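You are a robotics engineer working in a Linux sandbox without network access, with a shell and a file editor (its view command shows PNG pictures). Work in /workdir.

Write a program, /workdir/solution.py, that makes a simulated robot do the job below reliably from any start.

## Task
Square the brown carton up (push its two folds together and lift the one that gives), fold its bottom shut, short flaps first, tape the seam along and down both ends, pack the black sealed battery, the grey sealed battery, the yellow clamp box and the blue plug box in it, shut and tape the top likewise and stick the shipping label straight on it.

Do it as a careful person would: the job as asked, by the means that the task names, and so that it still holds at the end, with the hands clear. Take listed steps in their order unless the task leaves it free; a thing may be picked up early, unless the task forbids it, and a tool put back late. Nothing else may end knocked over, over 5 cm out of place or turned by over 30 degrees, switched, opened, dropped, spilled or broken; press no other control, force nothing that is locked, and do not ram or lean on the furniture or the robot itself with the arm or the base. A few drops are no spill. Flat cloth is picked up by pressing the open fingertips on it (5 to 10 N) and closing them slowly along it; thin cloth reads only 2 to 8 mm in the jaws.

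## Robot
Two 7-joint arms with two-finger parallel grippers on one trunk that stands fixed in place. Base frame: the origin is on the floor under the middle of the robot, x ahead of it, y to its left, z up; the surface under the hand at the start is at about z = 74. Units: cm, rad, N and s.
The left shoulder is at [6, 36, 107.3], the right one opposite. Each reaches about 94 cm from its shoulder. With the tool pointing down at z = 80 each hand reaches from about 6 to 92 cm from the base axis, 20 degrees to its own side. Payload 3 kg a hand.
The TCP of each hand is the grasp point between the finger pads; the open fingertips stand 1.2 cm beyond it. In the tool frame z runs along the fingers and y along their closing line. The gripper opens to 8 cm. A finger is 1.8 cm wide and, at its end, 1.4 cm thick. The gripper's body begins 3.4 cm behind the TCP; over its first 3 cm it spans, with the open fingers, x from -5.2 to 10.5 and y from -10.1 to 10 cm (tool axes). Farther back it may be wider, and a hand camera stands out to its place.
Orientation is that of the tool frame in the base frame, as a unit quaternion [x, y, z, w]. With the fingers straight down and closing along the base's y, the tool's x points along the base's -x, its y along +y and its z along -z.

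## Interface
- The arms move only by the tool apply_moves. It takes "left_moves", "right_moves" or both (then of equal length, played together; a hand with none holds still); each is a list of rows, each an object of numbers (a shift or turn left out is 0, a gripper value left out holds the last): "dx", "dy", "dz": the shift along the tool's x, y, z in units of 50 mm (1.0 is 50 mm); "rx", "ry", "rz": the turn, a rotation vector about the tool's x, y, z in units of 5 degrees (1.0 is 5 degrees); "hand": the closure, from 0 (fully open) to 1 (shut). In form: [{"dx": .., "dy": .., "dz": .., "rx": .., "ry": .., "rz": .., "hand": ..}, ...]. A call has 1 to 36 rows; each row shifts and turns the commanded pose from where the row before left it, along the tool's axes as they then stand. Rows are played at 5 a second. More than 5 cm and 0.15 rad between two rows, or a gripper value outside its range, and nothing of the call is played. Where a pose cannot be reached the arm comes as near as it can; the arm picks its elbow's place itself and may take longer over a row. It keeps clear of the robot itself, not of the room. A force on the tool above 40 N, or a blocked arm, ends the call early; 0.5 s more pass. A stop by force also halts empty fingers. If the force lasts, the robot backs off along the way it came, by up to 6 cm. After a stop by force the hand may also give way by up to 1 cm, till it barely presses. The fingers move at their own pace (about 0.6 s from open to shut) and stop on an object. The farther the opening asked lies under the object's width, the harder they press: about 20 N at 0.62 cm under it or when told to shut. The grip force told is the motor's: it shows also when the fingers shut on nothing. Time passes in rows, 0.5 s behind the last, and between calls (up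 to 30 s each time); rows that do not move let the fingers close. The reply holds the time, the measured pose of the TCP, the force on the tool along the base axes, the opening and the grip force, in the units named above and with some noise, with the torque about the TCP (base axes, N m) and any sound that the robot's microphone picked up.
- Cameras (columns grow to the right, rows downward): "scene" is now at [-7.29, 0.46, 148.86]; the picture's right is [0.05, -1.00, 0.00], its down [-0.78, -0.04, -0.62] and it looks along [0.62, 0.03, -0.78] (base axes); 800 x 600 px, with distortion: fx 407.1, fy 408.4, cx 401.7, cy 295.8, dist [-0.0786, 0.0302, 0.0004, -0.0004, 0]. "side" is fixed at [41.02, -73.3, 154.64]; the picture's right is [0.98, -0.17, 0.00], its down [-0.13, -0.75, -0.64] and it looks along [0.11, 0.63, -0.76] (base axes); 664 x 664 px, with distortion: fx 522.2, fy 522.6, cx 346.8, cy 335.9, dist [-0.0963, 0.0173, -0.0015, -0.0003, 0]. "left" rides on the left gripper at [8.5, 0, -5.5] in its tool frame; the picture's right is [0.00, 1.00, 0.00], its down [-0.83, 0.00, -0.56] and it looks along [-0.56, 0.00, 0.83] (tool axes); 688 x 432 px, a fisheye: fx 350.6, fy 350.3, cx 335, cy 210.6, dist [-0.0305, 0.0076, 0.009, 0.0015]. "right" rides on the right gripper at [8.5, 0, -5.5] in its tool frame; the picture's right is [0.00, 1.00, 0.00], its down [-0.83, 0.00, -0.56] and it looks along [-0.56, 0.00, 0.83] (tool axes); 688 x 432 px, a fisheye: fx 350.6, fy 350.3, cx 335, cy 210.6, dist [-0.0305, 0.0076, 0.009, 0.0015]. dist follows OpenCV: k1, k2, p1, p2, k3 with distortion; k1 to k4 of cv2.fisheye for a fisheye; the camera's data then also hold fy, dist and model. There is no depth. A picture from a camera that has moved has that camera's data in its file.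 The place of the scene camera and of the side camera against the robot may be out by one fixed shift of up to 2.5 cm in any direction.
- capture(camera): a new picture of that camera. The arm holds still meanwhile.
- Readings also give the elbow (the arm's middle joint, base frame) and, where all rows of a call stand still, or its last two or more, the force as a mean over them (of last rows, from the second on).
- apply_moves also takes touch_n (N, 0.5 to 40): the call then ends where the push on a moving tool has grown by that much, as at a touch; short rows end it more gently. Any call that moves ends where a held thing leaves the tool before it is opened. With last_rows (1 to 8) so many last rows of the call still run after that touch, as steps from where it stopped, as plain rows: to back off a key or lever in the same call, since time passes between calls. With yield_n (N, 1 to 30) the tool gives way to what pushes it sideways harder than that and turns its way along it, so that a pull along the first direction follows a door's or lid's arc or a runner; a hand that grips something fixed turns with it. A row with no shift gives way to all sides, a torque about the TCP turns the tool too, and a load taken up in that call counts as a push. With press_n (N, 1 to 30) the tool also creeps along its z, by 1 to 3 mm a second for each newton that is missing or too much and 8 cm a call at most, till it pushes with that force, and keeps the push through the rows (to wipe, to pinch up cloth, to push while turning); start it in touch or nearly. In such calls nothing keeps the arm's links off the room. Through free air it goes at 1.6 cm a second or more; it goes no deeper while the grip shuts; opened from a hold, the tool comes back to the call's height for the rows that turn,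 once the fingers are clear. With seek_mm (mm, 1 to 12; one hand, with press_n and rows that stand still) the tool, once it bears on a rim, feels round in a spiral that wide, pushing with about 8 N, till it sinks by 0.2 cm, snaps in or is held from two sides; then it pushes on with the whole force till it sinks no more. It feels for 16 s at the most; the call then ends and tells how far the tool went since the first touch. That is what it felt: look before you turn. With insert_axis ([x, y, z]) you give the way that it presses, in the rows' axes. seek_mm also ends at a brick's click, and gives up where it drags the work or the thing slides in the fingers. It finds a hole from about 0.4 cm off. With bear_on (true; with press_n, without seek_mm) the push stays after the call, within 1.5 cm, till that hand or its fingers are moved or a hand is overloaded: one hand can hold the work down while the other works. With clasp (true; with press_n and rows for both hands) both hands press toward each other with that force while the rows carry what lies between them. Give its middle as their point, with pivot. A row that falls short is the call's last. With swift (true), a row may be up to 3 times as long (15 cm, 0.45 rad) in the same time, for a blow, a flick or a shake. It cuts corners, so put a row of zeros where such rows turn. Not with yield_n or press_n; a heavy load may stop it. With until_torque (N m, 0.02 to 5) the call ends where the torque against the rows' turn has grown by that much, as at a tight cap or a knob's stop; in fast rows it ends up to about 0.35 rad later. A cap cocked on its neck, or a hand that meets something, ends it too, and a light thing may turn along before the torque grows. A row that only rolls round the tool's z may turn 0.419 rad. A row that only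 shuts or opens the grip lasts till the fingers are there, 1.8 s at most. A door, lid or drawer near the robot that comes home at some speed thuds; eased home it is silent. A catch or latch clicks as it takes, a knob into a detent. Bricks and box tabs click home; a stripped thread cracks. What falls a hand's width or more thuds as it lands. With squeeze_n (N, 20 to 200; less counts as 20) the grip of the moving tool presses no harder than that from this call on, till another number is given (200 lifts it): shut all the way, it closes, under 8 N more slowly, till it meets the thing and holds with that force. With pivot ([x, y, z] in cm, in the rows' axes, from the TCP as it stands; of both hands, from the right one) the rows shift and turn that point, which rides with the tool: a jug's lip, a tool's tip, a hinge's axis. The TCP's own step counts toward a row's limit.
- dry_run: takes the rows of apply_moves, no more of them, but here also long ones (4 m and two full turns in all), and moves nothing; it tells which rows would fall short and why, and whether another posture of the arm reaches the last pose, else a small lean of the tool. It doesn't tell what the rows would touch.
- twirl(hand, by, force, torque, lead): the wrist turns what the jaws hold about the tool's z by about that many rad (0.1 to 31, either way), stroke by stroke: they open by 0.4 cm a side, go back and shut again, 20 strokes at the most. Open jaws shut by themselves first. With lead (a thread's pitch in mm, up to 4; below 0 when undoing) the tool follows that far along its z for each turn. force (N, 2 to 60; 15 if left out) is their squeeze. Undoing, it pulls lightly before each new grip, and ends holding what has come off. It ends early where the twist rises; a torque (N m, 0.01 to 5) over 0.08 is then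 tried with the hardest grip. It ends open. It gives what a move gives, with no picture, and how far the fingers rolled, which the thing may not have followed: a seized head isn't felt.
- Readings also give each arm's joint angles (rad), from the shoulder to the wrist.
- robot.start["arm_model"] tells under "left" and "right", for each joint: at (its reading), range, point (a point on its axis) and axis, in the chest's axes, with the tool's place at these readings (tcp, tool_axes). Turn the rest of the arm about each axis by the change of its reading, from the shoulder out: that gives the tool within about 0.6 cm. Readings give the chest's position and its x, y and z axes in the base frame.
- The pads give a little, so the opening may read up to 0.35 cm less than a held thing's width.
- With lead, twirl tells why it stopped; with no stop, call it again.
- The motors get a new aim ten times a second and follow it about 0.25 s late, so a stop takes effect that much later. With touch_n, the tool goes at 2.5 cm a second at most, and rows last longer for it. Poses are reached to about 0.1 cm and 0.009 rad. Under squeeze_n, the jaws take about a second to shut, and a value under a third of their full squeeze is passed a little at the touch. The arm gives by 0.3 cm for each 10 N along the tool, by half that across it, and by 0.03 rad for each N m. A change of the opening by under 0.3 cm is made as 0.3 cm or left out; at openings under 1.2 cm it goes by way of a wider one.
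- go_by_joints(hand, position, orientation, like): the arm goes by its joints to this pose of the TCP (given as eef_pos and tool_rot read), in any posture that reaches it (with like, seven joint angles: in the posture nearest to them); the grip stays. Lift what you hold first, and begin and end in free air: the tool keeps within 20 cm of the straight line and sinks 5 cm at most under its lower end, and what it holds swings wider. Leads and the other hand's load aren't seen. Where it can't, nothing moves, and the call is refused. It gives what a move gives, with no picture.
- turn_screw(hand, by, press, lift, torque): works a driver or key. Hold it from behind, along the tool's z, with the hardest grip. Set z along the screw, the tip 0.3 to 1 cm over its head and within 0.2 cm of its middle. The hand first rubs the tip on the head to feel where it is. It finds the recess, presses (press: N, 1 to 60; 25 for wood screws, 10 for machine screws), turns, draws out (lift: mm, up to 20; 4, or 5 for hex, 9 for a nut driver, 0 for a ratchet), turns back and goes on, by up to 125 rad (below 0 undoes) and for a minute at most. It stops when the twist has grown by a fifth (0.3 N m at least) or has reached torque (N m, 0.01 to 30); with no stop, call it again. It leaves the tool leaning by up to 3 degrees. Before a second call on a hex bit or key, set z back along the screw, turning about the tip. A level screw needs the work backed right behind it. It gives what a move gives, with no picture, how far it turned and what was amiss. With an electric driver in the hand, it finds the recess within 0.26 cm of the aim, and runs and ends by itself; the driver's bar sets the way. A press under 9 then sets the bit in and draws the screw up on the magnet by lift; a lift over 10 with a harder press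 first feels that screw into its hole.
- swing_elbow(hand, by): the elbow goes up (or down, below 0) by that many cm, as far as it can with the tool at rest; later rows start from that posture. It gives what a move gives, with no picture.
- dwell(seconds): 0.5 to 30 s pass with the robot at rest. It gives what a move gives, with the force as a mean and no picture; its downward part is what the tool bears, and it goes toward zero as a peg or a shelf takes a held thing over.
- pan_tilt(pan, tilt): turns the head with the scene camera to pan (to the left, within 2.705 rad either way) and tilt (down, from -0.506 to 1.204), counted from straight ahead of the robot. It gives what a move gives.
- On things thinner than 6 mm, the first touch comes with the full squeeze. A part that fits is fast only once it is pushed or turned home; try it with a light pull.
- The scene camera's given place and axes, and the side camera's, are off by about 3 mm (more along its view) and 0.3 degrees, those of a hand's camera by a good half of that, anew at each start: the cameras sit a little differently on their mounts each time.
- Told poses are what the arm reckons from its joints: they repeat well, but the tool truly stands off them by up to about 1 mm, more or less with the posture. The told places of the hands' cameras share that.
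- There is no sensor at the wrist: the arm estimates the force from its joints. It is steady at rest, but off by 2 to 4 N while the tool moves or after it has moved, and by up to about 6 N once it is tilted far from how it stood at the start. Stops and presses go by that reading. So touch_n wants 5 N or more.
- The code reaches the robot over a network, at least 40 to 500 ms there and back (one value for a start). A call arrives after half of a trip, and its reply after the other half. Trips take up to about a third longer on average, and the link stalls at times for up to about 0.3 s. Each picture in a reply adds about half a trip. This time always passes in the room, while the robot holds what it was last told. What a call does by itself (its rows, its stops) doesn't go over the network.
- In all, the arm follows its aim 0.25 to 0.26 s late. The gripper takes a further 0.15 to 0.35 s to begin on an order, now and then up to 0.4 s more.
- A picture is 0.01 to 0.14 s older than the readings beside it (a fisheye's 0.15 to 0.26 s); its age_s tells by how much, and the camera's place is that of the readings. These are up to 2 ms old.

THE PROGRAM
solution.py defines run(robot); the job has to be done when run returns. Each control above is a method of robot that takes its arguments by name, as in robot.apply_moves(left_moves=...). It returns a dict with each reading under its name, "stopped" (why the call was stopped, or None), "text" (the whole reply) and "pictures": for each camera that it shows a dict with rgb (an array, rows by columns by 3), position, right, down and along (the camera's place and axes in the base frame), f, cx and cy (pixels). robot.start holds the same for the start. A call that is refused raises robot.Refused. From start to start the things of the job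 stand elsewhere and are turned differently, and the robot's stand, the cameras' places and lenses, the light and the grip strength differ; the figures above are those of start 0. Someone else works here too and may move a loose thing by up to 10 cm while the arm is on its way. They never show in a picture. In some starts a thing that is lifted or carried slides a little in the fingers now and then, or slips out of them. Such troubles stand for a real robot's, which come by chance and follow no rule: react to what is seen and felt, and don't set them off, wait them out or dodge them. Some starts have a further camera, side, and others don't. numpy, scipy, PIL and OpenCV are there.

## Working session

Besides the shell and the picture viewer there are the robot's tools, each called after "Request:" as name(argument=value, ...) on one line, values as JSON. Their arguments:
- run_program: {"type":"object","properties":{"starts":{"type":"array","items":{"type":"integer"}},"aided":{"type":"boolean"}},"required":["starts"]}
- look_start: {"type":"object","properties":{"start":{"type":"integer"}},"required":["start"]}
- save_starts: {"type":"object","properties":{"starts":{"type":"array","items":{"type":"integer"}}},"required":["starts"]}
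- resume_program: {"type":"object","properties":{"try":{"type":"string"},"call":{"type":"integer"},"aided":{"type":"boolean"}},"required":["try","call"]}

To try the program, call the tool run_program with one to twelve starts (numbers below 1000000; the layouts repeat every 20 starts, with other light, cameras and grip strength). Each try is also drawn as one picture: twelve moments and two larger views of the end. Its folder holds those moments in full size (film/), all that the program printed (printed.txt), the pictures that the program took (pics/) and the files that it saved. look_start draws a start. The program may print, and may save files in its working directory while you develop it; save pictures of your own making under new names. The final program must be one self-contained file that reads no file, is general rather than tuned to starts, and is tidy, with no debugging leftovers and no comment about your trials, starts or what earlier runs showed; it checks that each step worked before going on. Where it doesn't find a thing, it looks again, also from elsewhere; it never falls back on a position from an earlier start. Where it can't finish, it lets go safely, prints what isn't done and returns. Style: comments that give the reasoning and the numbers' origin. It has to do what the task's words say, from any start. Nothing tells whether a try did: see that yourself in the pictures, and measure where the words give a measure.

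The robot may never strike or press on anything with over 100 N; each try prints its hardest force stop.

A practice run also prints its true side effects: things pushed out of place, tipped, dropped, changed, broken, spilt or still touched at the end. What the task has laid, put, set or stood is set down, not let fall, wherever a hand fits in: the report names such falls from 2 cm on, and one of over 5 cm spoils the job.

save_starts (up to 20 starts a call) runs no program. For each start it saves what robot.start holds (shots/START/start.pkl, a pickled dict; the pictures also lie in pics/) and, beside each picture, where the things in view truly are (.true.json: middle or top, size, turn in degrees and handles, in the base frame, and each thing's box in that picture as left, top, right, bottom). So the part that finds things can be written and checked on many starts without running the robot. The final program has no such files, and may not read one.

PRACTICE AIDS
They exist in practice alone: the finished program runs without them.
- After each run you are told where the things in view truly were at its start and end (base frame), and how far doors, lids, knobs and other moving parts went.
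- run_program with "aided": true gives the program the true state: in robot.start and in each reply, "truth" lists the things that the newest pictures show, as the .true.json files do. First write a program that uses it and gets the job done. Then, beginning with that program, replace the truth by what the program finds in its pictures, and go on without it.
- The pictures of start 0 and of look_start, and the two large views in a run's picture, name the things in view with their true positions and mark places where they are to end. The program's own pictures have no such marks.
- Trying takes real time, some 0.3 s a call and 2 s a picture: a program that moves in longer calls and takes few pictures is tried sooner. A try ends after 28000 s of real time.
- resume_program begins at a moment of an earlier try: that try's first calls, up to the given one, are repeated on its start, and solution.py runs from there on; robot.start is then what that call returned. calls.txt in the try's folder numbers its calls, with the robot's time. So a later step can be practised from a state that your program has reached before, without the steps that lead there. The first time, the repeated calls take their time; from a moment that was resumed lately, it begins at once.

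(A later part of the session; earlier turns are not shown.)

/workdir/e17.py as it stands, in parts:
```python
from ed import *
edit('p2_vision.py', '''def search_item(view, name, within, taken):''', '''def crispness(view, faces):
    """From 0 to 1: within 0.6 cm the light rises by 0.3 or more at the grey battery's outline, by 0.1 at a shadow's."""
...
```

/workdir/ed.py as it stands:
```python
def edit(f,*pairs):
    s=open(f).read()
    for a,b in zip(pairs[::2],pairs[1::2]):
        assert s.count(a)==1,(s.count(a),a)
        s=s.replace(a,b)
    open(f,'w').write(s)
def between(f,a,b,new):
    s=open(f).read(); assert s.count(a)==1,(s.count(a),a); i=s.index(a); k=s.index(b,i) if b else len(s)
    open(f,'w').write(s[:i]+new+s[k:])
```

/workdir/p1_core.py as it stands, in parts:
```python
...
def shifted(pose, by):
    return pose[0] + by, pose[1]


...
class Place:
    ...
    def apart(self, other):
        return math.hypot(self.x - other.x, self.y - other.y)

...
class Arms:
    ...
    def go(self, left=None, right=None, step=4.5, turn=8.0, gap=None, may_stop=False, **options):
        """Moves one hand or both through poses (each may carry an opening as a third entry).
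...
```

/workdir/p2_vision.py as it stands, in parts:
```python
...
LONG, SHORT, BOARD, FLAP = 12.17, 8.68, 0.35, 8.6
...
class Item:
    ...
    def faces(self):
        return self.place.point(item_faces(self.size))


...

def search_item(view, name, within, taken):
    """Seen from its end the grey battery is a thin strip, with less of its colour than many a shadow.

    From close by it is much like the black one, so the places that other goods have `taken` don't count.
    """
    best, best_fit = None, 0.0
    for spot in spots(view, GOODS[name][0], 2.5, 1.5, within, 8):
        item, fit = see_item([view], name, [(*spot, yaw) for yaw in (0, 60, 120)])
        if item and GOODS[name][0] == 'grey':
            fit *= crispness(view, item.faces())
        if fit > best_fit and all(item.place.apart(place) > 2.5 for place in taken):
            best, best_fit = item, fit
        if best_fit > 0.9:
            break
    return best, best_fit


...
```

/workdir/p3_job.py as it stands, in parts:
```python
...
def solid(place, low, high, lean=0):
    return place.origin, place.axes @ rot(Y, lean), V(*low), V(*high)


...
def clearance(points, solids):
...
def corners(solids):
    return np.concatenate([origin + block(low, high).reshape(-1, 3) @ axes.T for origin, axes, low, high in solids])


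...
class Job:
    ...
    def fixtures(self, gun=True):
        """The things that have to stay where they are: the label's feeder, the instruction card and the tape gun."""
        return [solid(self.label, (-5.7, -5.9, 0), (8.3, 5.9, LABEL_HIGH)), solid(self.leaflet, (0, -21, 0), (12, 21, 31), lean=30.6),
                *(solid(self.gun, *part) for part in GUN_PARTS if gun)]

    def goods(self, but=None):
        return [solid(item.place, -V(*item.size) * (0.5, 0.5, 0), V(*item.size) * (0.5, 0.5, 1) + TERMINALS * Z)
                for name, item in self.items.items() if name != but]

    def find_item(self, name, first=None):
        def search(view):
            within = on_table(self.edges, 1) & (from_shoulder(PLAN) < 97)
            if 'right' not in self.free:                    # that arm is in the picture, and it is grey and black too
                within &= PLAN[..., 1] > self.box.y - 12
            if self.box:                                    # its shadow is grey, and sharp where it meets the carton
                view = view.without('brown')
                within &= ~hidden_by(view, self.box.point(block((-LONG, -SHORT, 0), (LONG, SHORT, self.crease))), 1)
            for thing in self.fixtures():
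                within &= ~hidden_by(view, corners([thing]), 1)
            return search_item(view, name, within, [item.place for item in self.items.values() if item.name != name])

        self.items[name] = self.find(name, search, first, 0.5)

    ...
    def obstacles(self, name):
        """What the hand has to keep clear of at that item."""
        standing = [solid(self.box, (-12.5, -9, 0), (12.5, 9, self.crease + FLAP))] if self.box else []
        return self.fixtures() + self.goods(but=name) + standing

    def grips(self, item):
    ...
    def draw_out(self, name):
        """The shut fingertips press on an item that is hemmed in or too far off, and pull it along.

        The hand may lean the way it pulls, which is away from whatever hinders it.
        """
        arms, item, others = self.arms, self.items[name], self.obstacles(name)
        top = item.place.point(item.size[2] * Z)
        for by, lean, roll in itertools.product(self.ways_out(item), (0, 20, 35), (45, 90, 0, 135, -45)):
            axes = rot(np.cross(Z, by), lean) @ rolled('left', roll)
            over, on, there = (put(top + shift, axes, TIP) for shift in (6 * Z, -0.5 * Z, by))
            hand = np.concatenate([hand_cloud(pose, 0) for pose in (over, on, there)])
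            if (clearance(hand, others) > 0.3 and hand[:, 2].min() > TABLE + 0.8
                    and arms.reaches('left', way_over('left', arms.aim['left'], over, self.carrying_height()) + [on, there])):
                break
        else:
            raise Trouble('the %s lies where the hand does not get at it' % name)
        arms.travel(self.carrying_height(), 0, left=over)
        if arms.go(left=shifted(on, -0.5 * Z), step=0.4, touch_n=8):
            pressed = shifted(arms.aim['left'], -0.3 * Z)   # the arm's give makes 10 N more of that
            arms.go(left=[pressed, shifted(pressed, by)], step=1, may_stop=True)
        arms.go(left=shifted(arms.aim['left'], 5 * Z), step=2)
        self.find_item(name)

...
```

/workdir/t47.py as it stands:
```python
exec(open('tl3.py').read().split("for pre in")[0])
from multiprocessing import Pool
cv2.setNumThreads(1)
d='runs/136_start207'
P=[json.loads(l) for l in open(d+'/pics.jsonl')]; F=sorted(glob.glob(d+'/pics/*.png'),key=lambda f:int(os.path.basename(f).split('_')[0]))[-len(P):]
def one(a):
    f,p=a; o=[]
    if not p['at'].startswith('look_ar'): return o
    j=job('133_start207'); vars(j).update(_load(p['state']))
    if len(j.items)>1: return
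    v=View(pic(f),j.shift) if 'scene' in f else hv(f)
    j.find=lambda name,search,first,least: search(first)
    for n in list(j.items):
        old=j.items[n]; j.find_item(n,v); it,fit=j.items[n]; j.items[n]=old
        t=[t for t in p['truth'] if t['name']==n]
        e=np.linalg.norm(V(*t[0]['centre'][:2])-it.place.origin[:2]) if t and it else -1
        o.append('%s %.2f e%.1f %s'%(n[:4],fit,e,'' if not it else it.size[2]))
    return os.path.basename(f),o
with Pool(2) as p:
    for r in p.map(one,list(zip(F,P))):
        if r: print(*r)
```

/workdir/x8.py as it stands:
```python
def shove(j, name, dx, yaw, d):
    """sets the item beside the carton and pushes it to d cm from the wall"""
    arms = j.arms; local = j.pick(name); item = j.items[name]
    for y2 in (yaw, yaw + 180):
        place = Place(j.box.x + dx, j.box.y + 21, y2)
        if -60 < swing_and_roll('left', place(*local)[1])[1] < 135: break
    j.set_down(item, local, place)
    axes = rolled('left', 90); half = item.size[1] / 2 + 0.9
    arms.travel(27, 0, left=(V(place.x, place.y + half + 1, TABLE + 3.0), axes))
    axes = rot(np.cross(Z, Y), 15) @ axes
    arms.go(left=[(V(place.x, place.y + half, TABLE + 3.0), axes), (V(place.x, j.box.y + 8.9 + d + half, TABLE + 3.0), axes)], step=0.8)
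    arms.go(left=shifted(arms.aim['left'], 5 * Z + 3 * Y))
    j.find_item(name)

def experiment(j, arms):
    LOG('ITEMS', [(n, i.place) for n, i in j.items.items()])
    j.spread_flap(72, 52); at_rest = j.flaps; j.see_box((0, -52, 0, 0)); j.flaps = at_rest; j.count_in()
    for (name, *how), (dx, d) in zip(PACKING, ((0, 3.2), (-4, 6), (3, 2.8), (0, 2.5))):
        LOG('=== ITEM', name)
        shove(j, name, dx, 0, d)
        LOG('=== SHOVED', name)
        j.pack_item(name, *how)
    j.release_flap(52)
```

```bash
cd /workdir && sed -n '/    def go(/,/    def one(/p' p1_core.py; grep -n "press_n" p3_job.py
```

```text
    def go(self, left=None, right=None, step=4.5, turn=8.0, gap=None, may_stop=False, **options):
        """Moves one hand or both through poses (each may carry an opening as a third entry).

        Returns whether it stopped early, if that is allowed or asked for with touch_n.
        """
        ways = {hand: way if isinstance(way, list) else [way]
                for hand, way in zip(HANDS, (left, right)) if way is not None}
        paths, feeling = self.paths(ways, step, turn, gap), 'touch_n' in options
        done, jolts = 0, 0 if may_stop or feeling or step > 2 else 2
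        while done < max(map(len, paths.values())):
            parts = {hand: path[done:done + 36] for hand, path in paths.items()}
            moves = {hand + '_moves': self.rows(self.aim[hand], part) for hand, part in parts.items()}
            reply = self.take(self.robot.apply_moves(**moves, **options))
            stopped = reply.get('stopped') or ''
            short = ''.join(str(value) for key, value in reply.items() if 'out of reach' in key)
            # A call that feels its way also ends at a row that falls short.
            row = re.search(r'row (\d+)', stopped or short * feeling)
            played = int(row[1]) if row else 36
            self.aim.update({hand: part[:played][-1][:2] for hand, part in parts.items()})
            on_track = all(map(self.near_aim, ways))
            if stopped or short or 'press_n' in options:
                self.settle(*ways)
            if 'limit' in stopped and on_track and jolts:
                # A force that didn't last long enough to make the robot back off was only a jolt.
                done, jolts = done + played - 1, jolts - 1
            elif stopped or short and not on_track:
                if may_stop or stopped and feeling:
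                    return True
                raise Trouble(stopped or 'a pose is out of reach')
            else:
                done += played
        return False

    def near_aim(self, hand):
        """The robot keeps a wide margin round itself; a fingertip's width less serves as well."""
        (position, axes), aim = self.pose(hand), self.aim[hand]
        return np.linalg.norm(position - aim[0]) < 1.4 and angle_between(axes, aim[1]) < 5

    def one(self, hand, way, **options):
```

```bash
cd /workdir && cat > e18.py <<'EOF'
from ed import *
edit('p2_vision.py', '''def search_item(view, name, within, taken):
    """Seen from its end the grey battery is a thin strip, with less of its colour than many a shadow.

    From close by it is much like the black one, so the places that other goods have `taken` don't count.
    """
''', '''def search_item(view, name, within, possible):
    """Seen from its end the grey battery is a thin strip, with less of its colour than many a shadow."""
''', 'all(item.place.apart(place) > 2.5 for place in taken)', 'possible(item)')
edit('p3_job.py', '''    def find_item(self, name, first=None):
''', '''    def standing_carton(self):
        return [solid(self.box, (-12.5, -9, 0), (12.5, 9, self.crease + FLAP))] if self.box else []

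    def find_item(self, name, first=None):
        def possible(item):
            """It can't reach into the carton's wall, nor lie where another does: from close by the batteries are much alike."""
            return (clearance(corners(self.goods_solid(item)), self.standing_carton()) > -1
                    and all(item.place.apart(other.place) > 2.5 for other in self.items.values() if other.name != name))

'''.replace('corners(self.goods_solid(item))', 'item.faces().reshape(-1, 3)'),
"[item.place for item in self.items.values() if item.name != name])", "possible)",
'''        standing = [solid(self.box, (-12.5, -9, 0), (12.5, 9, self.crease + FLAP))] if self.box else []
        return self.fixtures() + self.goods(but=name) + standing
''', '''        return self.fixtures() + self.goods(but=name) + self.standing_carton()
''',
'''            pressed = shifted(arms.aim['left'], -0.3 * Z)   # the arm's give makes 10 N more of that
            arms.go(left=[pressed, shifted(pressed, by)], step=1, may_stop=True)
''', '''            arms.go(left=shifted(arms.aim['left'], by), step=0.8, press_n=10, may_stop=True)
''')
EOF
PYTHONPATH=. python3 e18.py; ./mk; OMP_NUM_THREADS=1 python3 t47.py; ./mk x=x8.py 133_start207 6
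```

```text
451_scene.png ['grey 0.03 e8.7 5.2']
453_left.png ['grey 0.77 e0.3 5.2']
455_scene.png ['grey 0.06 e25.4 9.7']
457_left.png ['grey 0.32 e1.9 5.2']
try 133_start207 call 214
```

Request:
resume_program(try="133_start207", call=214, aided=true)

```text
start 207: the program ran to its end; ended at 938 s after 221 calls; force stops 2, the hardest at 40 N; side effects: none; picture: runs/137_start207/film.png
truly, at the start (base frame, cm): brown carton middle [36.7, 10.8, 74.2], turned -91.0 degrees; black sealed battery middle [37.2, 28.5, 76.9], turned 174.0 degrees; brown carton inside top [32.2, 10.8, 82.8], turned -91.0 degrees; grey sealed battery middle [62.3, 24.0, 76.9], turned 141.0 degrees; yellow clamp box middle [60.2, -8.7, 76.0], turned 127.0 degrees; blue plug box middle [49.2, 41.7, 76.2], turned -10.0 degrees; shipping label middle [61.0, -37.5, 81.5], turned -94.0 degrees; carton leaflet middle [81.3, -0.5, 87.3], turned -97.0 degrees; brown carton back top flap middle [45.8, -6.3, 75.2], turned to 0.0 degrees (shut 90.0, open 0.0); brown carton right top flap middle [45.4, -9.9, 74.5], turned to -0.0 degrees (shut 90.0, open 0.0); label feeder middle [63.6, -37.7, 77.7], turned -94.0 degrees; brown carton left top flap middle [45.7, 14.2, 74.9], turned to 0.0 degrees (shut 90.0, open 0.0); brown carton back wall middle [36.5, -6.2, 75.2], turned to 178.0 degrees (shut 90.0, open 0.0); brown carton right wall middle [36.4, -9.7, 74.5], turned to 2.0 degrees (shut 90.0, open 0.0); brown carton front top flap middle [46.1, 10.6, 74.2], turned to 0.0 degrees (shut 90.0, open 0.0); brown carton left wall middle [36.8, 14.3, 74.9], turned to 2.0 degrees (shut 90.0, open 0.0)
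truly, at the end (base frame, cm): brown carton middle [50.5, 15.7, 79.5], turned -1.0 degrees; black sealed battery middle [45.3, 4.5, 77.7], turned 90.0 degrees; brown carton inside top [50.4, 7.1, 74.9], turned -1.0 degrees; grey sealed battery middle [52.0, 4.7, 77.3], turned 89.0 degrees; yellow clamp box middle [59.9, 4.2, 76.8], turned 90.0 degrees; blue plug box middle [40.9, 4.4, 77.1], turned -90.0 degrees; shipping label middle [61.0, -37.5, 81.5], turned -94.0 degrees; brown carton back top flap middle [50.6, -4.6, 87.5], turned to -40.4 degrees (shut 90.0, open 0.0); brown carton front top flap middle [50.5, 15.7, 88.9], turned to -1.5 degrees (shut 90.0, open 0.0); brown carton right top flap middle [62.7, 6.8, 88.4], turned to 0.0 degrees (shut 90.0, open 0.0); brown carton left top flap middle [38.4, 7.0, 88.4], turned to 0.6 degrees (shut 90.0, open 0.0); brown carton back wall middle [50.6, -1.7, 79.2], turned to 91.0 degrees (shut 90.0, open 0.0); brown carton left wall middle [38.4, 7.1, 79.4], turned to 89.0 degrees (shut 90.0, open 0.0); brown carton right wall middle [62.7, 6.9, 79.4], turned to 89.0 degrees (shut 90.0, open 0.0); brown carton back bottom flap middle [50.6, 2.7, 74.2], turned to 89.1 degrees (shut 90.0, open 0.0); brown carton front bottom flap middle [50.5, 11.5, 74.3], turned to 89.1 degrees (shut 90.0, open 0.0)
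truly, parts that move: brown carton back top flap turns from 90 (shut) to 0 (open) degrees: 0 at the start, -71.4 to 0.6 on the way, -40.4 at the end; brown carton right top flap turns from 90 (shut) to 0 (open) degrees: -0 at the start, -0 to -0 on the way, 0 at the end; brown carton left top flap turns from 90 (shut) to 0 (open) degrees: 0 at the start, 0 to 1.3 on the way, 0.6 at the end; brown carton back wall turns from 90 (shut) to 0 (open) degrees: 178 at the start, 91 to 178 on the way, 91 at the end; brown carton right wall turns from 90 (shut) to 0 (open) degrees: 2 at the start, 2 to 89 on the way, 89 at the end; brown carton front top flap turns from 90 (shut) to 0 (open) degrees: 0 at the start, -1.5 to 0.8 on the way, -1.5 at the end; brown carton left wall turns from 90 (shut) to 0 (open) degrees: 2 at the start, 2 to 89 on the way, 89 at the end; brown carton front bottom flap turns from 90 (shut) to 0 (open) degrees: 90.2 at the start, 89.1 to 90.2 on the way, 89.1 at the end
```

```bash
cd /workdir; grep -n "=== \|draw_out:\|limit" runs/137_start207/log.txt | cut -c1-190 | tail -32; sed -n '/    def set_down/,/    def on_long_flap/p' p3_job.py
```

```text
19:=== ITEM yellow clamp box
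50:=== SHOVED yellow clamp box
65: 560.7 draw_out:338 L[50.4,19.6,85.1] F[0,2,1] g0.0  J[0.1,0.2,0.1,2.5,1.1,0.6,-2.3]  
66: 564.8 draw_out:339 L[50.4,19.8,79.5] F[-0,0,2] g0.0   !! row 16 (left hand): TOUCH
67: 567.8 draw_out:340 L[50.8,28.0,79.5] F[-1,-3,34] g0.0 B[50.5,7.1,74.9]/0 kt=-51 w=89  
68: 568.9 draw_out:341 L[50.4,27.9,83.5] F[1,1,0] g0.0 B[50.6,7.1,74.9]/0 kt=-51 w=89  
100:=== ITEM blue plug box
127:=== SHOVED blue plug box
134: 664.4 draw_out:338 L[47.0,22.2,85.7] F[-2,2,2] g0.0  J[0.3,0.1,0.0,2.6,0.0,0.4,-1.3]  
135: 668.6 draw_out:339 L[47.0,22.2,79.7] F[-3,2,4] g0.0   !! row 18 (left hand): TOUCH
136: 671.6 draw_out:340 L[51.5,30.1,79.7] F[-1,0,10] g0.0   
137: 672.8 draw_out:341 L[51.4,30.0,84.4] F[-1,0,1] g0.0   
168:=== ITEM black sealed battery
196:=== SHOVED black sealed battery
208: 770.5 draw_out:338 L[53.8,19.1,86.3] F[-0,1,2] g0.0 B[50.5,7.2,74.9]/0 kt=-50 w=89 J[0.1,0.3,0.2,2.4,1.0,0.6,-2.2]  
209: 774.4 draw_out:339 L[53.7,19.0,80.8] F[-1,3,4] g0.0 B[50.5,7.2,74.9]/0 kt=-50  !! row 16 (left hand): TOUCH
210: 777.3 draw_out:340 L[53.9,26.9,80.7] F[-1,-8,28] g0.0 B[50.4,7.2,74.9]/0 kt=-50 w=89  
211: 778.5 draw_out:341 L[53.7,27.1,84.7] F[1,1,1] g0.0 B[50.5,7.2,74.9]/0 kt=-50 w=89  
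245:=== ITEM grey sealed battery
324:=== SHOVED grey sealed battery
365: 876.7 draw_out:338 L[50.3,18.7,86.2] F[-2,-0,2] g0.0 B[50.5,7.1,74.9]/0 kt=-51 w=89 J[0.4,0.2,0.0,2.5,1.7,0.4,-2.8]  
366: 880.3 draw_out:339 L[50.1,18.7,81.0] F[-1,2,2] g0.0 B[50.5,7.1,74.9]/0 kt=-50 w=89  !! row 15 (left hand): TOUCH
367: 882.8 draw_out:340 L[47.9,23.3,81.2] F[-0,2,2] g0.6   !! row 10 (left hand): the force on the tool passed its limit at 40 N (the readings are from after the stop)
368: 884.0 draw_out:341 L[47.8,23.3,86.0] F[-1,1,0] g0.0   
381: 896.1 draw_out:338 L[47.9,23.5,86.4] F[-2,2,2] g0.0  J[0.3,0.1,0.0,2.6,0.0,0.5,-1.3]  
382: 900.1 draw_out:339 L[47.9,23.5,80.4] F[-0,1,0] g0.0   !! row 17 (left hand): the force on the tool passed its limit at 40 N (the readings are from after the stop)
383: 902.0 draw_out:340 L[50.5,27.7,80.4] F[-3,-3,10] g0.0   
384: 903.2 draw_out:341 L[50.4,27.9,85.0] F[-2,1,-0] g0.0   
    def set_down(self, item, local, place):
        """Returns whether the item arrived. It may have slid in the fingers, so the table is felt for."""
        grip = place(*local)
        if not self.carry(item, shifted(grip, 6.5 * Z)):
            return False
        self.arms.go(left=grip, step=0.4, touch_n=10)
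        if self.arms.pose('left')[0][2] > grip[0][2] + 3 and self.still_holds(item):
            raise Trouble('something is in the way of the %s' % item.name)
        self.arms.jaws(min(OPEN, item.size[1] + 2.4), 'left')
        self.put_back.pop('left', None)
        self.arms.go(left=shifted(grip, 8 * Z))
        item.place = place
        return True

    def kept_free(self, route=()):
        """The cells of the plan that the carton and the hands need."""
        busy = footprint(self.station.point(WORKING_ROOM), 1.5)
        if self.box is None:
            busy |= footprint(self.start.point(SQUARING_ROOM), 1.5)
            busy |= footprint(self.start.point(cloud(((-14, -16, 0), (14, 16, 0)))), 1)
        for place in route:
            busy |= footprint(place.point(FLAT), 2)
        return busy

    def free_spots(self, name, busy):
        """Places left of the station, clear of all else, where the open fingers fit round the item."""
        long, wide = self.items[name].size[:2]
        bodies = ~on_table(self.edges, 2)
        for thing in self.fixtures() + self.goods(but=name):
            bodies |= footprint(corners([thing]))
        busy = busy | bodies
        for other in self.items.values():
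            if other.name != name:
                busy |= footprint(other.place.point([(0, side * (other.size[1] / 2 + 3.5), 0) for side in (1, -1)]), 1)
        reach = from_shoulder(PLAN)
        near = (NEAR_REACH < reach) & (reach < EASY_REACH) & (PLAN[..., 0] > 32) & (PLAN[..., 1] > self.station.y + 17)
        spots = []
        for yaw in (0, 90):
            free = near.copy()
            for mask, size in ((busy, (long + 1.5, wide + 1.5)), (bodies, (4, wide + 8))):
                cells = np.ceil(2 * V(*size)).astype(int)[::1 if yaw == 0 else -1]
                free &= cv2.dilate(mask.astype(np.uint8), np.ones(cells, np.uint8)) == 0
            spots += [Place(x, y, yaw) for x, y in PLAN[::2, ::2][free[::2, ::2]]]
        # Filling up from the corner next to the station leaves the most room for the next one.
        return sorted(spots, key=lambda spot: math.hypot(spot.x - self.station.x - 10, spot.y - self.station.y - 25))

    def set_aside(self, name, local, busy):
        item, others = self.items[name], self.obstacles(name)
        tried = []
        for spot in self.free_spots(name, busy):
            for place in (spot, Place(spot.x, spot.y, spot.yaw + 180)):
                grip = place(*local)
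                if (not -60 < swing_and_roll('left', grip[1])[1] < 135
                        or any(place.apart(other) < 4 and place.yaw == other.yaw for other in tried)):
                    continue
                tried.append(place)
                way = way_over('left', self.arms.aim['left'], grip, self.carrying_height())
                if clearance(hand_cloud(grip, item.size[1] + 2.4), others) > 0.8 and self.arms.reaches('left', way):
                    if not self.set_down(item, local, place):
                        self.find_item(name)
                    return
        raise Trouble('there is no room for the %s' % name)

    # -------------------------------------------------------------------------- making room

    def choose_station(self):
        """Both arms work best 52 cm ahead and a little to the left; the fixtures may ask for more."""
        fixtures = self.fixtures()

        def first_clear(places, room):
            rooms = [min(1.0, clearance(place.point(room), fixtures)) for place in places]
            return places[int(np.argmax(rooms))]

        xs = [x for x in (52, 51, 50, 49, 48) if x > self.edges[0] + 14] or [self.edges[0] + 14]
        self.station = first_clear([Place(x, y, 0) for y in range(7, 15) for x in xs], WORKING_ROOM)
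        # Squaring takes 32 cm to the left, and beyond that the goods need 17 cm of table.
        first = int(np.clip(self.edges[3] - 49, 5, 13))
        self.start = first_clear([Place(self.station.x, y, -90) for y in range(first, 26)], SQUARING_ROOM)

    def drag_route(self):
        """The flat's way to its start, bowed as little as it takes to pass the fixtures and stay on the table."""
        fixtures, (front, back, _, _) = self.fixtures(), self.edges
        turn = wrap(self.start.yaw - self.flat.yaw)

        def route(bow):
            return [Place(*(self.flat.origin * (1 - t) + self.start.origin * t + bow * sin(180 * t))[:2],
                          self.flat.yaw + turn * t) for t in np.linspace(0, 1, 13)]

        def cost(bow):
            places = route(bow)[1:]
            tight = sum(max(0, 1.5 - clearance(place.point(FLAT_CLOUD), fixtures)) for place in places)
            over = sum(max(0, front + 6 - x, x - 76) for place in places for x in place.point([-9 * X, 15 * X])[:, 0])
            return np.linalg.norm(bow) + 20 * (tight + over)

        return route(min((V(x, y, 0) for x in range(-9, 10, 3) for y in range(-3, 19, 3)), key=cost))

    def clear_way(self, route):
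        """Moves the goods out of the carton's way, and to where the left hand can later take them."""
        busy = self.kept_free(route)

        def in_the_way(item):
            return ((footprint(item.faces()) & busy).any() or item.place.y < self.station.y + 17
                    or not NEAR_REACH - 1.5 < from_shoulder(item.place.origin) < EASY_REACH + 4)

        for moved in range(10):
            names = [name for name, item in self.items.items() if in_the_way(item)]
            if not names:
                return moved
            # Those on the left go first, since they may stand where the others are to go.
            name = max(names, key=lambda name: self.items[name].place.y)
            self.set_aside(name, self.pick(name), busy)
        raise Trouble('the goods could not be moved out of the way')

    def drag(self, route):
        """Both hands press on the flat with about 8 N and slide it, 55 degrees at most with one hold."""
        def spot(side, ahead):                              # hands that stand one behind the other keep to their own sides
            return V(3 - 12 * ahead * side, 6.5 * side * cos(self.flat.yaw), 0)

        route = [place for place in route if abs(place.yaw - self.flat.yaw) <= 55]
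        # The left hand takes the end that stays further left, or the arms would cross.
        ahead = max((1, -1), key=lambda ahead: min(place.axes[1] @ (spot(1, ahead) - spot(-1, ahead)) for place in route))
        axes, spots = {}, {}
        for hand, side in SIDE.items():
            # The cameras point away from each other, as far as the wrists allow.
            away = frame(-Z, -ahead * side * X)
            rolls = [swing_and_roll(hand, place.axes @ away)[1] for place in route]
            axes[hand] = rot(Z, side * max(0, max(rolls) - 130)) @ away
            spots[hand] = spot(side, ahead)
        self.arms.travel(22, OPEN, **{hand: self.flat(spots[hand] + 3.2 * Z, axes[hand]) for hand in HANDS})
        for hand in HANDS:
            self.arms.one(hand, self.flat(spots[hand] + 1.0 * Z, axes[hand]), step=0.3, touch_n=7)
            spots[hand][2] = min(self.arms.pose(hand)[0][2] - TABLE, 2.6) - 0.35
        self.arms.go(**{hand: [place(spots[hand], axes[hand]) for place in route] for hand in HANDS}, step=1.5, turn=3)
        self.arms.go(**{hand: shifted(self.arms.aim[hand], 3 * Z) for hand in HANDS}, step=1.5)
        self.flat = route[-1]

    def lay_out_flat(self):
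        for _ in range(7):
            self.choose_station()
            route = self.drag_route()
            if not self.clear_way(route):
                if self.opened < 15 and self.flat.apart(self.start) < 1.5 and abs(wrap(self.flat.yaw + 90)) < 3:
                    return
                self.drag(route)                            # which also flattens a carton that is half open
            if self.opened < 15:
                self.see_flat()
            else:
                self.see_lying()
        raise Trouble('the flat carton could not be moved into place')

    # -------------------------------------------------------------------------- squaring

    def push_folds(self):
        """The left fingers stop the lower fold, the right ones push the upper one and lift it.

        Folded card springs back by about 42 degrees if it has been held a while, and by far more
        if not, so the walls are held at 135 degrees before they are let go at 90.
        """
        flat, arms = self.flat, self.arms

        def stop(lean, u=-12.5, high=0.12):
            return flat(V(u, 0, high + 1.8 * sin(lean)), frame(slant(X, lean), -X), TIP_AFT)

        def pusher(u, high, lean=12):
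            return flat(V(u, 0, high), frame(slant(-X, lean), -X), TIP_FORE)

        def on_fold(deg, rise, squeeze):
            """Where the upper fold lies at that angle (the walls are 24 and 17 long between their creases)."""
            reach = V(24 + 17 * cos(deg), 0, 17 * sin(deg))
            u, _, high = rot(Y, -rise) @ (reach - squeeze * unit(reach))
            return pusher(u - 12.6, high + 0.48, 12 - 0.17 * max(0, deg - 40))

        arms.travel(16, 6.4, left=stop(5, -13.4, 1.2), right=pusher(30.6, 2))
        arms.go(left=[stop(5, -13.4), stop(5, -12.3)], right=[pusher(30.4, 1.1), pusher(29.6, 1.1)], step=1)
        arms.go(right=[on_fold(*point) for point in ((2, 0, 0), (2, 0, 0.4), (4, 0.5, 0.7), (8, 1, 0.7), (14, 2, 0.6),
                                                     (22, 2, 0.4), (30, 2, 0.3))], step=0.5)
        # The left hand leans away as its wall comes up.
        rest = ((40, 1, 12), (50, 1, 20), (60, 1, 26), (70, 0.7, 28), (76, 0.4, 28), (81, 0, 28))
        arms.go(left=[stop(lean) for _, _, lean in rest], right=[on_fold(deg, rise, 0) for deg, rise, _ in rest],
                step=1.5, turn=5)
        expected = arms.aim['right'][0][2]
        arms.bear('right', 10, rows=4)
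        held = arms.aim['right']

        def arc(deg, lift):
            return shifted(held, flat.axes @ V(17 * (cos(deg) - cos(81)), 0, 17 * (sin(deg) - sin(81)) + lift))

        # The left hand has to make room, so from here on only the press keeps the carton from sliding: 0.45 cm of
        # the arm's give is 15 N. Once the walls are past the upright the press itself bends them, and is eased.
        arms.go(right=[arc(81, -0.45)] * 2)
        arms.go(left=[stop(28, -14, 1), stop(20, -30, 22)], step=3, turn=7)
        if held[0][2] < expected - 1.2:                     # the fingers found no carton under them
            return
        arms.go(right=[arc(deg, np.interp(deg, (97, 117), (-0.45, 0.15))) for deg in np.linspace(81, 132, 14)], step=1.5)
        arms.wait(12)
        arms.go(right=[arc(deg, 0.25) for deg in range(130, 89, -5)] + [arc(90, 0.6), arc(90, 1.2), arc(90, 3)], step=1.5)

    def square(self):
        for _ in range(4):
            if 80 < self.opened < 105:
                return
            self.lay_out_flat()
            self.push_folds()
            self.see_lying()
        if not 80 < self.opened < 105:
            raise Trouble('the carton does not stay square')

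    def see_lying(self):
        self.see_tube()
        if self.opened < 15:
            self.see_flat()

    def turn_over(self, place, look_again, half, wide, below, above, rolls, slopes):
        """Clasps the carton between the open fingertips and turns it about the y of `place()`.

        The walls are `half` from the middle; the carton reaches `wide` ahead and behind, and
        `below` and `above` the hands. The hands roll and slope from the first number to the second.
        """
        arms, whole = self.arms, rolls[1] - rolls[0]

        def hands(deg, off, lift):
            slope = slopes[0] + (slopes[1] - slopes[0]) * deg / whole
            high = wide * sin(deg) + max(below * cos(deg), -above * cos(deg)) + lift
            return {hand: place()(V(0, side * (half + off + 0.9 * abs(sin(slope))), high),
                                  rot(Y, rolls[0] + deg) @ frame(-side * Y, Z) @ rot(Y, -slope), TIP)
                    for hand, side in SIDE.items()}

        def squeeze():
            return (arms.force('left') - arms.force('right')) @ place().axes[:, 1] / 2

        def clasp():
            self.park()
            arms.travel(32, 7.2, **hands(0, 5.5, 5))
            arms.go(**hands(0, 1.0, 0), step=2)
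            free = squeeze()
            for off in (-0.4, -0.6, -0.8, -1.0):            # each arm gives 0.4 cm to 13 N
                arms.go(**hands(0, off, 0), step=0.4)
                if squeeze() - free > 8:
                    return off
            raise Trouble('the hands did not get hold of the carton')

        off = self.attempt(clasp, look_again)
        poses = [hands(deg, off, 1.3) for deg in range(0, whole + 1, 15)]
        arms.go(**{hand: [pose[hand] for pose in poses] for hand in HANDS}, step=2, turn=5)
        poses = [hands(whole, off, 0.1), hands(whole, 0.8, 0.1)]
        arms.go(**{hand: [pose[hand] for pose in poses] for hand in HANDS}, step=0.4)
        arms.go(**hands(whole, 5.5, 5), step=2)
        self.park()

    def stand_up(self):
        """A quarter turn brings the bottom's flaps, which point at the robot, to the top."""
        def look_again():
            self.see_lying()
            self.square()

        self.turn_over(lambda: Place(self.flat.x, self.flat.y, self.flat.yaw + 90), look_again,
                       12.35, 13.6, 8.85, 8.85, (-20, 70), (15, 15))
        self.box, self.crease = Place(self.flat.x, self.flat.y, self.flat.yaw + 180), ON_FLAPS
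        self.see_box(UPRIGHT)

    def turn_upright(self):
        self.turn_over(lambda: self.box, self.see_box, 8.85, 12.35, 11.2, 7.6, (-180, 0), (-30, 22))
        self.crease = ON_BOTTOM
        self.see_box(UPRIGHT)

    # -------------------------------------------------------------------------- folding

    def on_long_flap(self, hand, out=0, radius=6.9, box=None):
```

```bash
cd /workdir && cp p1_core.py v/p1_138.py && cp p2_vision.py v/p2_138.py && cp p3_job.py v/p3_138.py && ./mk
```

```text
(no output)
```

Request:
run_program(starts=[232,233,234,235,236,237,238,239,220,221,222,223], aided=false)

```text
start 232: the program ran to its end; ended at 1036 s after 442 calls; force stops 0; side effects: none; picture: runs/138_start232/film.png
truly, at the start (base frame, cm): brown carton middle [35.6, -3.0, 74.2], turned -73.0 degrees; black sealed battery middle [39.5, 16.8, 76.9], turned -160.0 degrees; brown carton inside top [31.3, -4.3, 82.8], turned -73.0 degrees; grey sealed battery middle [39.0, 27.5, 76.9], turned -99.0 degrees; yellow clamp box middle [52.6, 24.3, 76.0], turned 46.0 degrees; blue plug box middle [58.2, 36.1, 76.2], turned -6.0 degrees; shipping label middle [62.7, -37.7, 81.5], turned -93.0 degrees; brown carton back top flap middle [49.5, -16.6, 75.2], turned to 0.0 degrees (shut 90.0, open 0.0); carton leaflet middle [78.8, -4.7, 87.3], turned -85.0 degrees; brown carton back wall middle [40.5, -19.3, 75.2], turned to 178.0 degrees (shut 90.0, open 0.0); brown carton front top flap middle [44.6, -0.3, 74.2], turned to 0.0 degrees (shut 90.0, open 0.0); brown carton left top flap middle [43.2, 3.0, 74.9], turned to 0.0 degrees (shut 90.0, open 0.0); brown carton left wall middle [34.6, 0.3, 74.9], turned to 2.0 degrees (shut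 90.0, open 0.0); label feeder middle [65.3, -37.8, 77.7], turned -93.0 degrees; brown carton back bottom flap middle [31.5, -22.0, 75.2], turned to 0.0 degrees (shut 90.0, open 0.0)
truly, at the end (base frame, cm): brown carton middle [47.8, 15.6, 79.2], turned 0.0 degrees; black sealed battery middle [42.8, 4.1, 77.6], turned 90.0 degrees; brown carton inside top [47.7, 7.0, 74.8], turned 0.0 degrees; grey sealed battery middle [49.6, 4.2, 77.2], turned -90.0 degrees; yellow clamp box middle [57.4, 3.9, 76.7], turned 90.0 degrees; blue plug box middle [38.4, 4.1, 77.0], turned -90.0 degrees; shipping label middle [48.1, 3.2, 84.5], turned -90.0 degrees; red tape gun middle [38.6, -45.1, 76.9], turned 36.0 degrees; label feeder middle [65.3, -37.8, 77.7], turned -93.0 degrees; brown carton front top flap middle [47.8, 11.3, 84.3], turned to 90.2 degrees (shut 90.0, open 0.0); brown carton left top flap middle [40.1, 7.1, 83.9], turned to 89.9 degrees (shut 90.0, open 0.0)
truly, parts that move: brown carton back top flap turns from 90 (shut) to 0 (open) degrees: 0 at the start, -71.5 to 90.3 on the way, 90.1 at the end; brown carton back wall turns from 90 (shut) to 0 (open) degrees: 178 at the start, 45.1 to 178 on the way, 91.2 at the end; brown carton front top flap turns from 90 (shut) to 0 (open) degrees: 0 at the start, -1.5 to 90.3 on the way, 90.2 at the end; brown carton left top flap turns from 90 (shut) to 0 (open) degrees: 0 at the start, 0 to 113 on the way, 89.9 at the end; brown carton left wall turns from 90 (shut) to 0 (open) degrees: 2 at the start, 2 to 134.9 on the way, 88.8 at the end; brown carton back bottom flap turns from 90 (shut) to 0 (open) degrees: 0 at the start, -63.9 to 90.3 on the way, 90 at the end; brown carton left bottom flap turns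 from 90 (shut) to 0 (open) degrees: 0 at the start, 0 to 115.7 on the way, 89.7 at the end; brown carton front bottom flap turns from 90 (shut) to 0 (open) degrees: 0 at the start, -0.9 to 90.3 on the way, 90 at the end

start 233: the program ran to its end; ended at 1025 s after 443 calls; force stops 0; side effects: none; picture: runs/138_start233/film.png
truly, at the start (base frame, cm): brown carton middle [36.8, 6.6, 74.2], turned -91.0 degrees; black sealed battery middle [50.5, 41.9, 76.9], turned 51.0 degrees; brown carton inside top [32.3, 6.7, 82.8], turned -91.0 degrees; grey sealed battery middle [60.7, 35.0, 76.9], turned 50.0 degrees; yellow clamp box middle [38.6, 38.9, 76.0], turned 98.0 degrees; blue plug box middle [64.2, 11.9, 76.2], turned 13.0 degrees; shipping label middle [60.5, -35.0, 81.5], turned -90.0 degrees; brown carton back top flap middle [45.8, -10.5, 75.2], turned to 0.0 degrees (shut 90.0, open 0.0); brown carton front top flap middle [46.2, 6.4, 74.2], turned to 0.0 degrees (shut 90.0, open 0.0); brown carton back wall middle [36.4, -10.4, 75.2], turned to 178.0 degrees (shut 90.0, open 0.0); brown carton left top flap middle [45.8, 10.0, 74.9], turned to 0.0 degrees (shut 90.0, open 0.0); brown carton left wall middle [36.8, 10.1, 74.9], turned to 2.0 degrees (shut 90.0, open 0.0); brown carton back bottom flap middle [27.1, -10.2, 75.2], turned to 0.0 degrees (shut 90.0, open 0.0); brown carton front bottom flap middle [27.4, 6.8, 74.2], turned to 0.0 degrees (shut 90.0, open 0.0); brown carton left bottom flap middle [27.8, 10.3, 74.9], turned to 0.0 degrees (shut 90.0, open 0.0); carton leaflet middle [82.9, -10.0, 87.3], turned -90.0 degrees
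truly, at the end (base frame, cm): brown carton middle [51.7, 15.7, 79.2], turned 0.0 degrees; black sealed battery middle [46.6, 4.6, 77.6], turned 91.0 degrees; brown carton inside top [51.6, 7.0, 74.8], turned 0.0 degrees; grey sealed battery middle [53.0, 4.4, 77.2], turned 89.0 degrees; yellow clamp box middle [60.9, 4.0, 76.7], turned 88.0 degrees; blue plug box middle [42.2, 4.3, 77.0], turned -89.0 degrees; shipping label middle [51.3, 3.1, 84.5], turned -92.0 degrees; red tape gun middle [41.6, -41.0, 76.9], turned 32.0 degrees; label feeder middle [63.1, -35.0, 77.7], turned -90.0 degrees; brown carton front top flap middle [51.6, 11.4, 84.3], turned to 90.2 degrees (shut 90.0, open 0.0); brown carton left top flap middle [44.0, 7.2, 83.9], turned to 89.9 degrees (shut 90.0, open 0.0)
truly, parts that move: brown carton back top flap turns from 90 (shut) to 0 (open) degrees: 0 at the start, -71.1 to 90.3 on the way, 90.1 at the end; brown carton front top flap turns from 90 (shut) to 0 (open) degrees: 0 at the start, -0.4 to 90.3 on the way, 90.2 at the end; brown carton back wall turns from 90 (shut) to 0 (open) degrees: 178 at the start, 45.4 to 178 on the way, 91.6 at the end; brown carton left top flap turns from 90 (shut) to 0 (open) degrees: 0 at the start, 0 to 113.4 on the way, 89.9 at the end; brown carton left wall turns from 90 (shut) to 0 (open) degrees: 2 at the start, 2 to 134.6 on the way, 88.4 at the end; brown carton back bottom flap turns from 90 (shut) to 0 (open) degrees: 0 at the start, -63.7 to 90.3 on the way, 90 at the end; brown carton front bottom flap turns from 90 (shut) to 0 (open) degrees: 0 at the start, -0.8 to 90.3 on the way, 90 at the end; brown carton left bottom flap turns from 90 (shut) to 0 (open) degrees: 0 at the start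, 0 to 114.7 on the way, 89.7 at the end

start 234: the program ran to its end; ended at 956 s after 444 calls; force stops 0; side effects: none; picture: runs/138_start234/film.png
truly, at the start (base frame, cm): brown carton middle [42.2, 1.2, 74.2], turned 13.0 degrees; black sealed battery middle [33.6, 20.4, 76.9], turned 173.0 degrees; brown carton inside top [43.2, -3.1, 82.8], turned 13.0 degrees; grey sealed battery middle [47.4, 30.7, 76.9], turned 138.0 degrees; yellow clamp box middle [47.8, 43.0, 76.0], turned 80.0 degrees; blue plug box middle [69.7, 34.4, 76.2], turned -115.0 degrees; shipping label middle [62.6, -27.6, 81.5], turned -91.0 degrees; brown carton front bottom flap middle [44.3, -7.9, 74.2], turned to 0.0 degrees (shut 90.0, open 0.0); brown carton left bottom flap middle [40.8, -8.3, 74.9], turned to 0.0 degrees (shut 90.0, open 0.0); brown carton left wall middle [38.7, 0.4, 74.9], turned to 2.0 degrees (shut 90.0, open 0.0); brown carton back bottom flap middle [60.8, -4.1, 75.2], turned to 0.0 degrees (shut 90.0, open 0.0); brown carton back wall middle [58.7, 5.0, 75.2], turned to 178.0 degrees (shut 90.0, open 0.0); brown carton left top flap middle [36.7, 9.2, 74.9], turned to 0.0 degrees (shut 90.0, open 0.0); brown carton front top flap middle [40.1, 10.4, 74.2], turned to 0.0 degrees (shut 90.0, open 0.0); brown carton back top flap middle [56.6, 14.2, 75.2], turned to 0.0 degrees (shut 90.0, open 0.0); brown carton right top flap middle [60.1, 14.6, 74.5], turned to -0.0 degrees (shut 90.0, open 0.0)
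truly, at the end (base frame, cm): brown carton middle [52.2, 15.5, 79.2], turned 0.0 degrees; black sealed battery middle [46.9, 4.4, 77.6], turned 90.0 degrees; brown carton inside top [52.1, 6.8, 74.8], turned 0.0 degrees; grey sealed battery middle [53.5, 4.1, 77.2], turned 90.0 degrees; yellow clamp box middle [61.5, 4.0, 76.7], turned 90.0 degrees; shipping label middle [52.4, 2.6, 84.5], turned -90.0 degrees; red tape gun middle [41.4, -37.3, 76.9], turned 43.0 degrees; brown carton front top flap middle [52.2, 11.2, 84.3], turned to 90.2 degrees (shut 90.0, open 0.0); label feeder middle [65.2, -27.7, 77.7], turned -91.0 degrees; brown carton left top flap middle [44.3, 6.9, 83.9], turned to 89.9 degrees (shut 90.0, open 0.0)
truly, parts that move: brown carton front bottom flap turns from 90 (shut) to 0 (open) degrees: 0 at the start, -0.4 to 90.3 on the way, 90 at the end; brown carton left bottom flap turns from 90 (shut) to 0 (open) degrees: 0 at the start, 0 to 114.2 on the way, 89.7 at the end; brown carton left wall turns from 90 (shut) to 0 (open) degrees: 2 at the start, 2 to 134.8 on the way, 89.6 at the end; brown carton back bottom flap turns from 90 (shut) to 0 (open) degrees: 0 at the start, -63.5 to 90.3 on the way, 90 at the end; brown carton back wall turns from 90 (shut) to 0 (open) degrees: 178 at the start, 45.2 to 178 on the way, 90.4 at the end; brown carton left top flap turns from 90 (shut) to 0 (open) degrees: 0 at the start, 0 to 113.7 on the way, 89.9 at the end; brown carton front top flap turns from 90 (shut) to 0 (open) degrees: 0 at the start, -0.7 to 90.3 on the way, 90.2 at the end; brown carton back top flap turns from 90 (shut) to 0 (open) degrees: 0 at the start, -71.3 to 90.3 on the way, 90.1 at the end

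start 235: the program ran to its end; ended at 987 s after 451 calls; force stops 0; side effects: none; picture: runs/138_start235/film.png
truly, at the start (base frame, cm): brown carton middle [46.3, 2.1, 74.2], turned -61.0 degrees; black sealed battery middle [42.8, 24.6, 76.9], turned -86.0 degrees; brown carton inside top [42.4, 0.0, 82.8], turned -61.0 degrees; grey sealed battery middle [62.0, 25.5, 76.9], turned -92.0 degrees; yellow clamp box middle [71.5, 12.0, 76.0], turned 63.0 degrees; blue plug box middle [52.3, 36.7, 76.2], turned 149.0 degrees; shipping label middle [67.6, -39.8, 81.5], turned -93.0 degrees; brown carton back top flap middle [62.8, -8.2, 75.2], turned to 0.0 degrees (shut 90.0, open 0.0); brown carton back wall middle [54.5, -12.7, 75.2], turned to 178.0 degrees (shut 90.0, open 0.0); brown carton back bottom flap middle [46.3, -17.3, 75.2], turned to 0.0 degrees (shut 90.0, open 0.0); carton leaflet middle [90.7, -10.6, 87.3], turned -95.0 degrees; label feeder middle [70.2, -39.9, 77.7], turned -93.0 degrees; brown carton left top flap middle [52.5, 9.6, 74.9], turned to 0.0 degrees (shut 90.0, open 0.0); brown carton front top flap middle [54.5, 6.7, 74.2], turned to 0.0 degrees (shut 90.0, open 0.0); brown carton left wall middle [44.6, 5.2, 74.9], turned to 2.0 degrees (shut 90.0, open 0.0); brown carton front bottom flap middle [38.1, -2.4, 74.2], turned to 0.0 degrees (shut 90.0, open 0.0)
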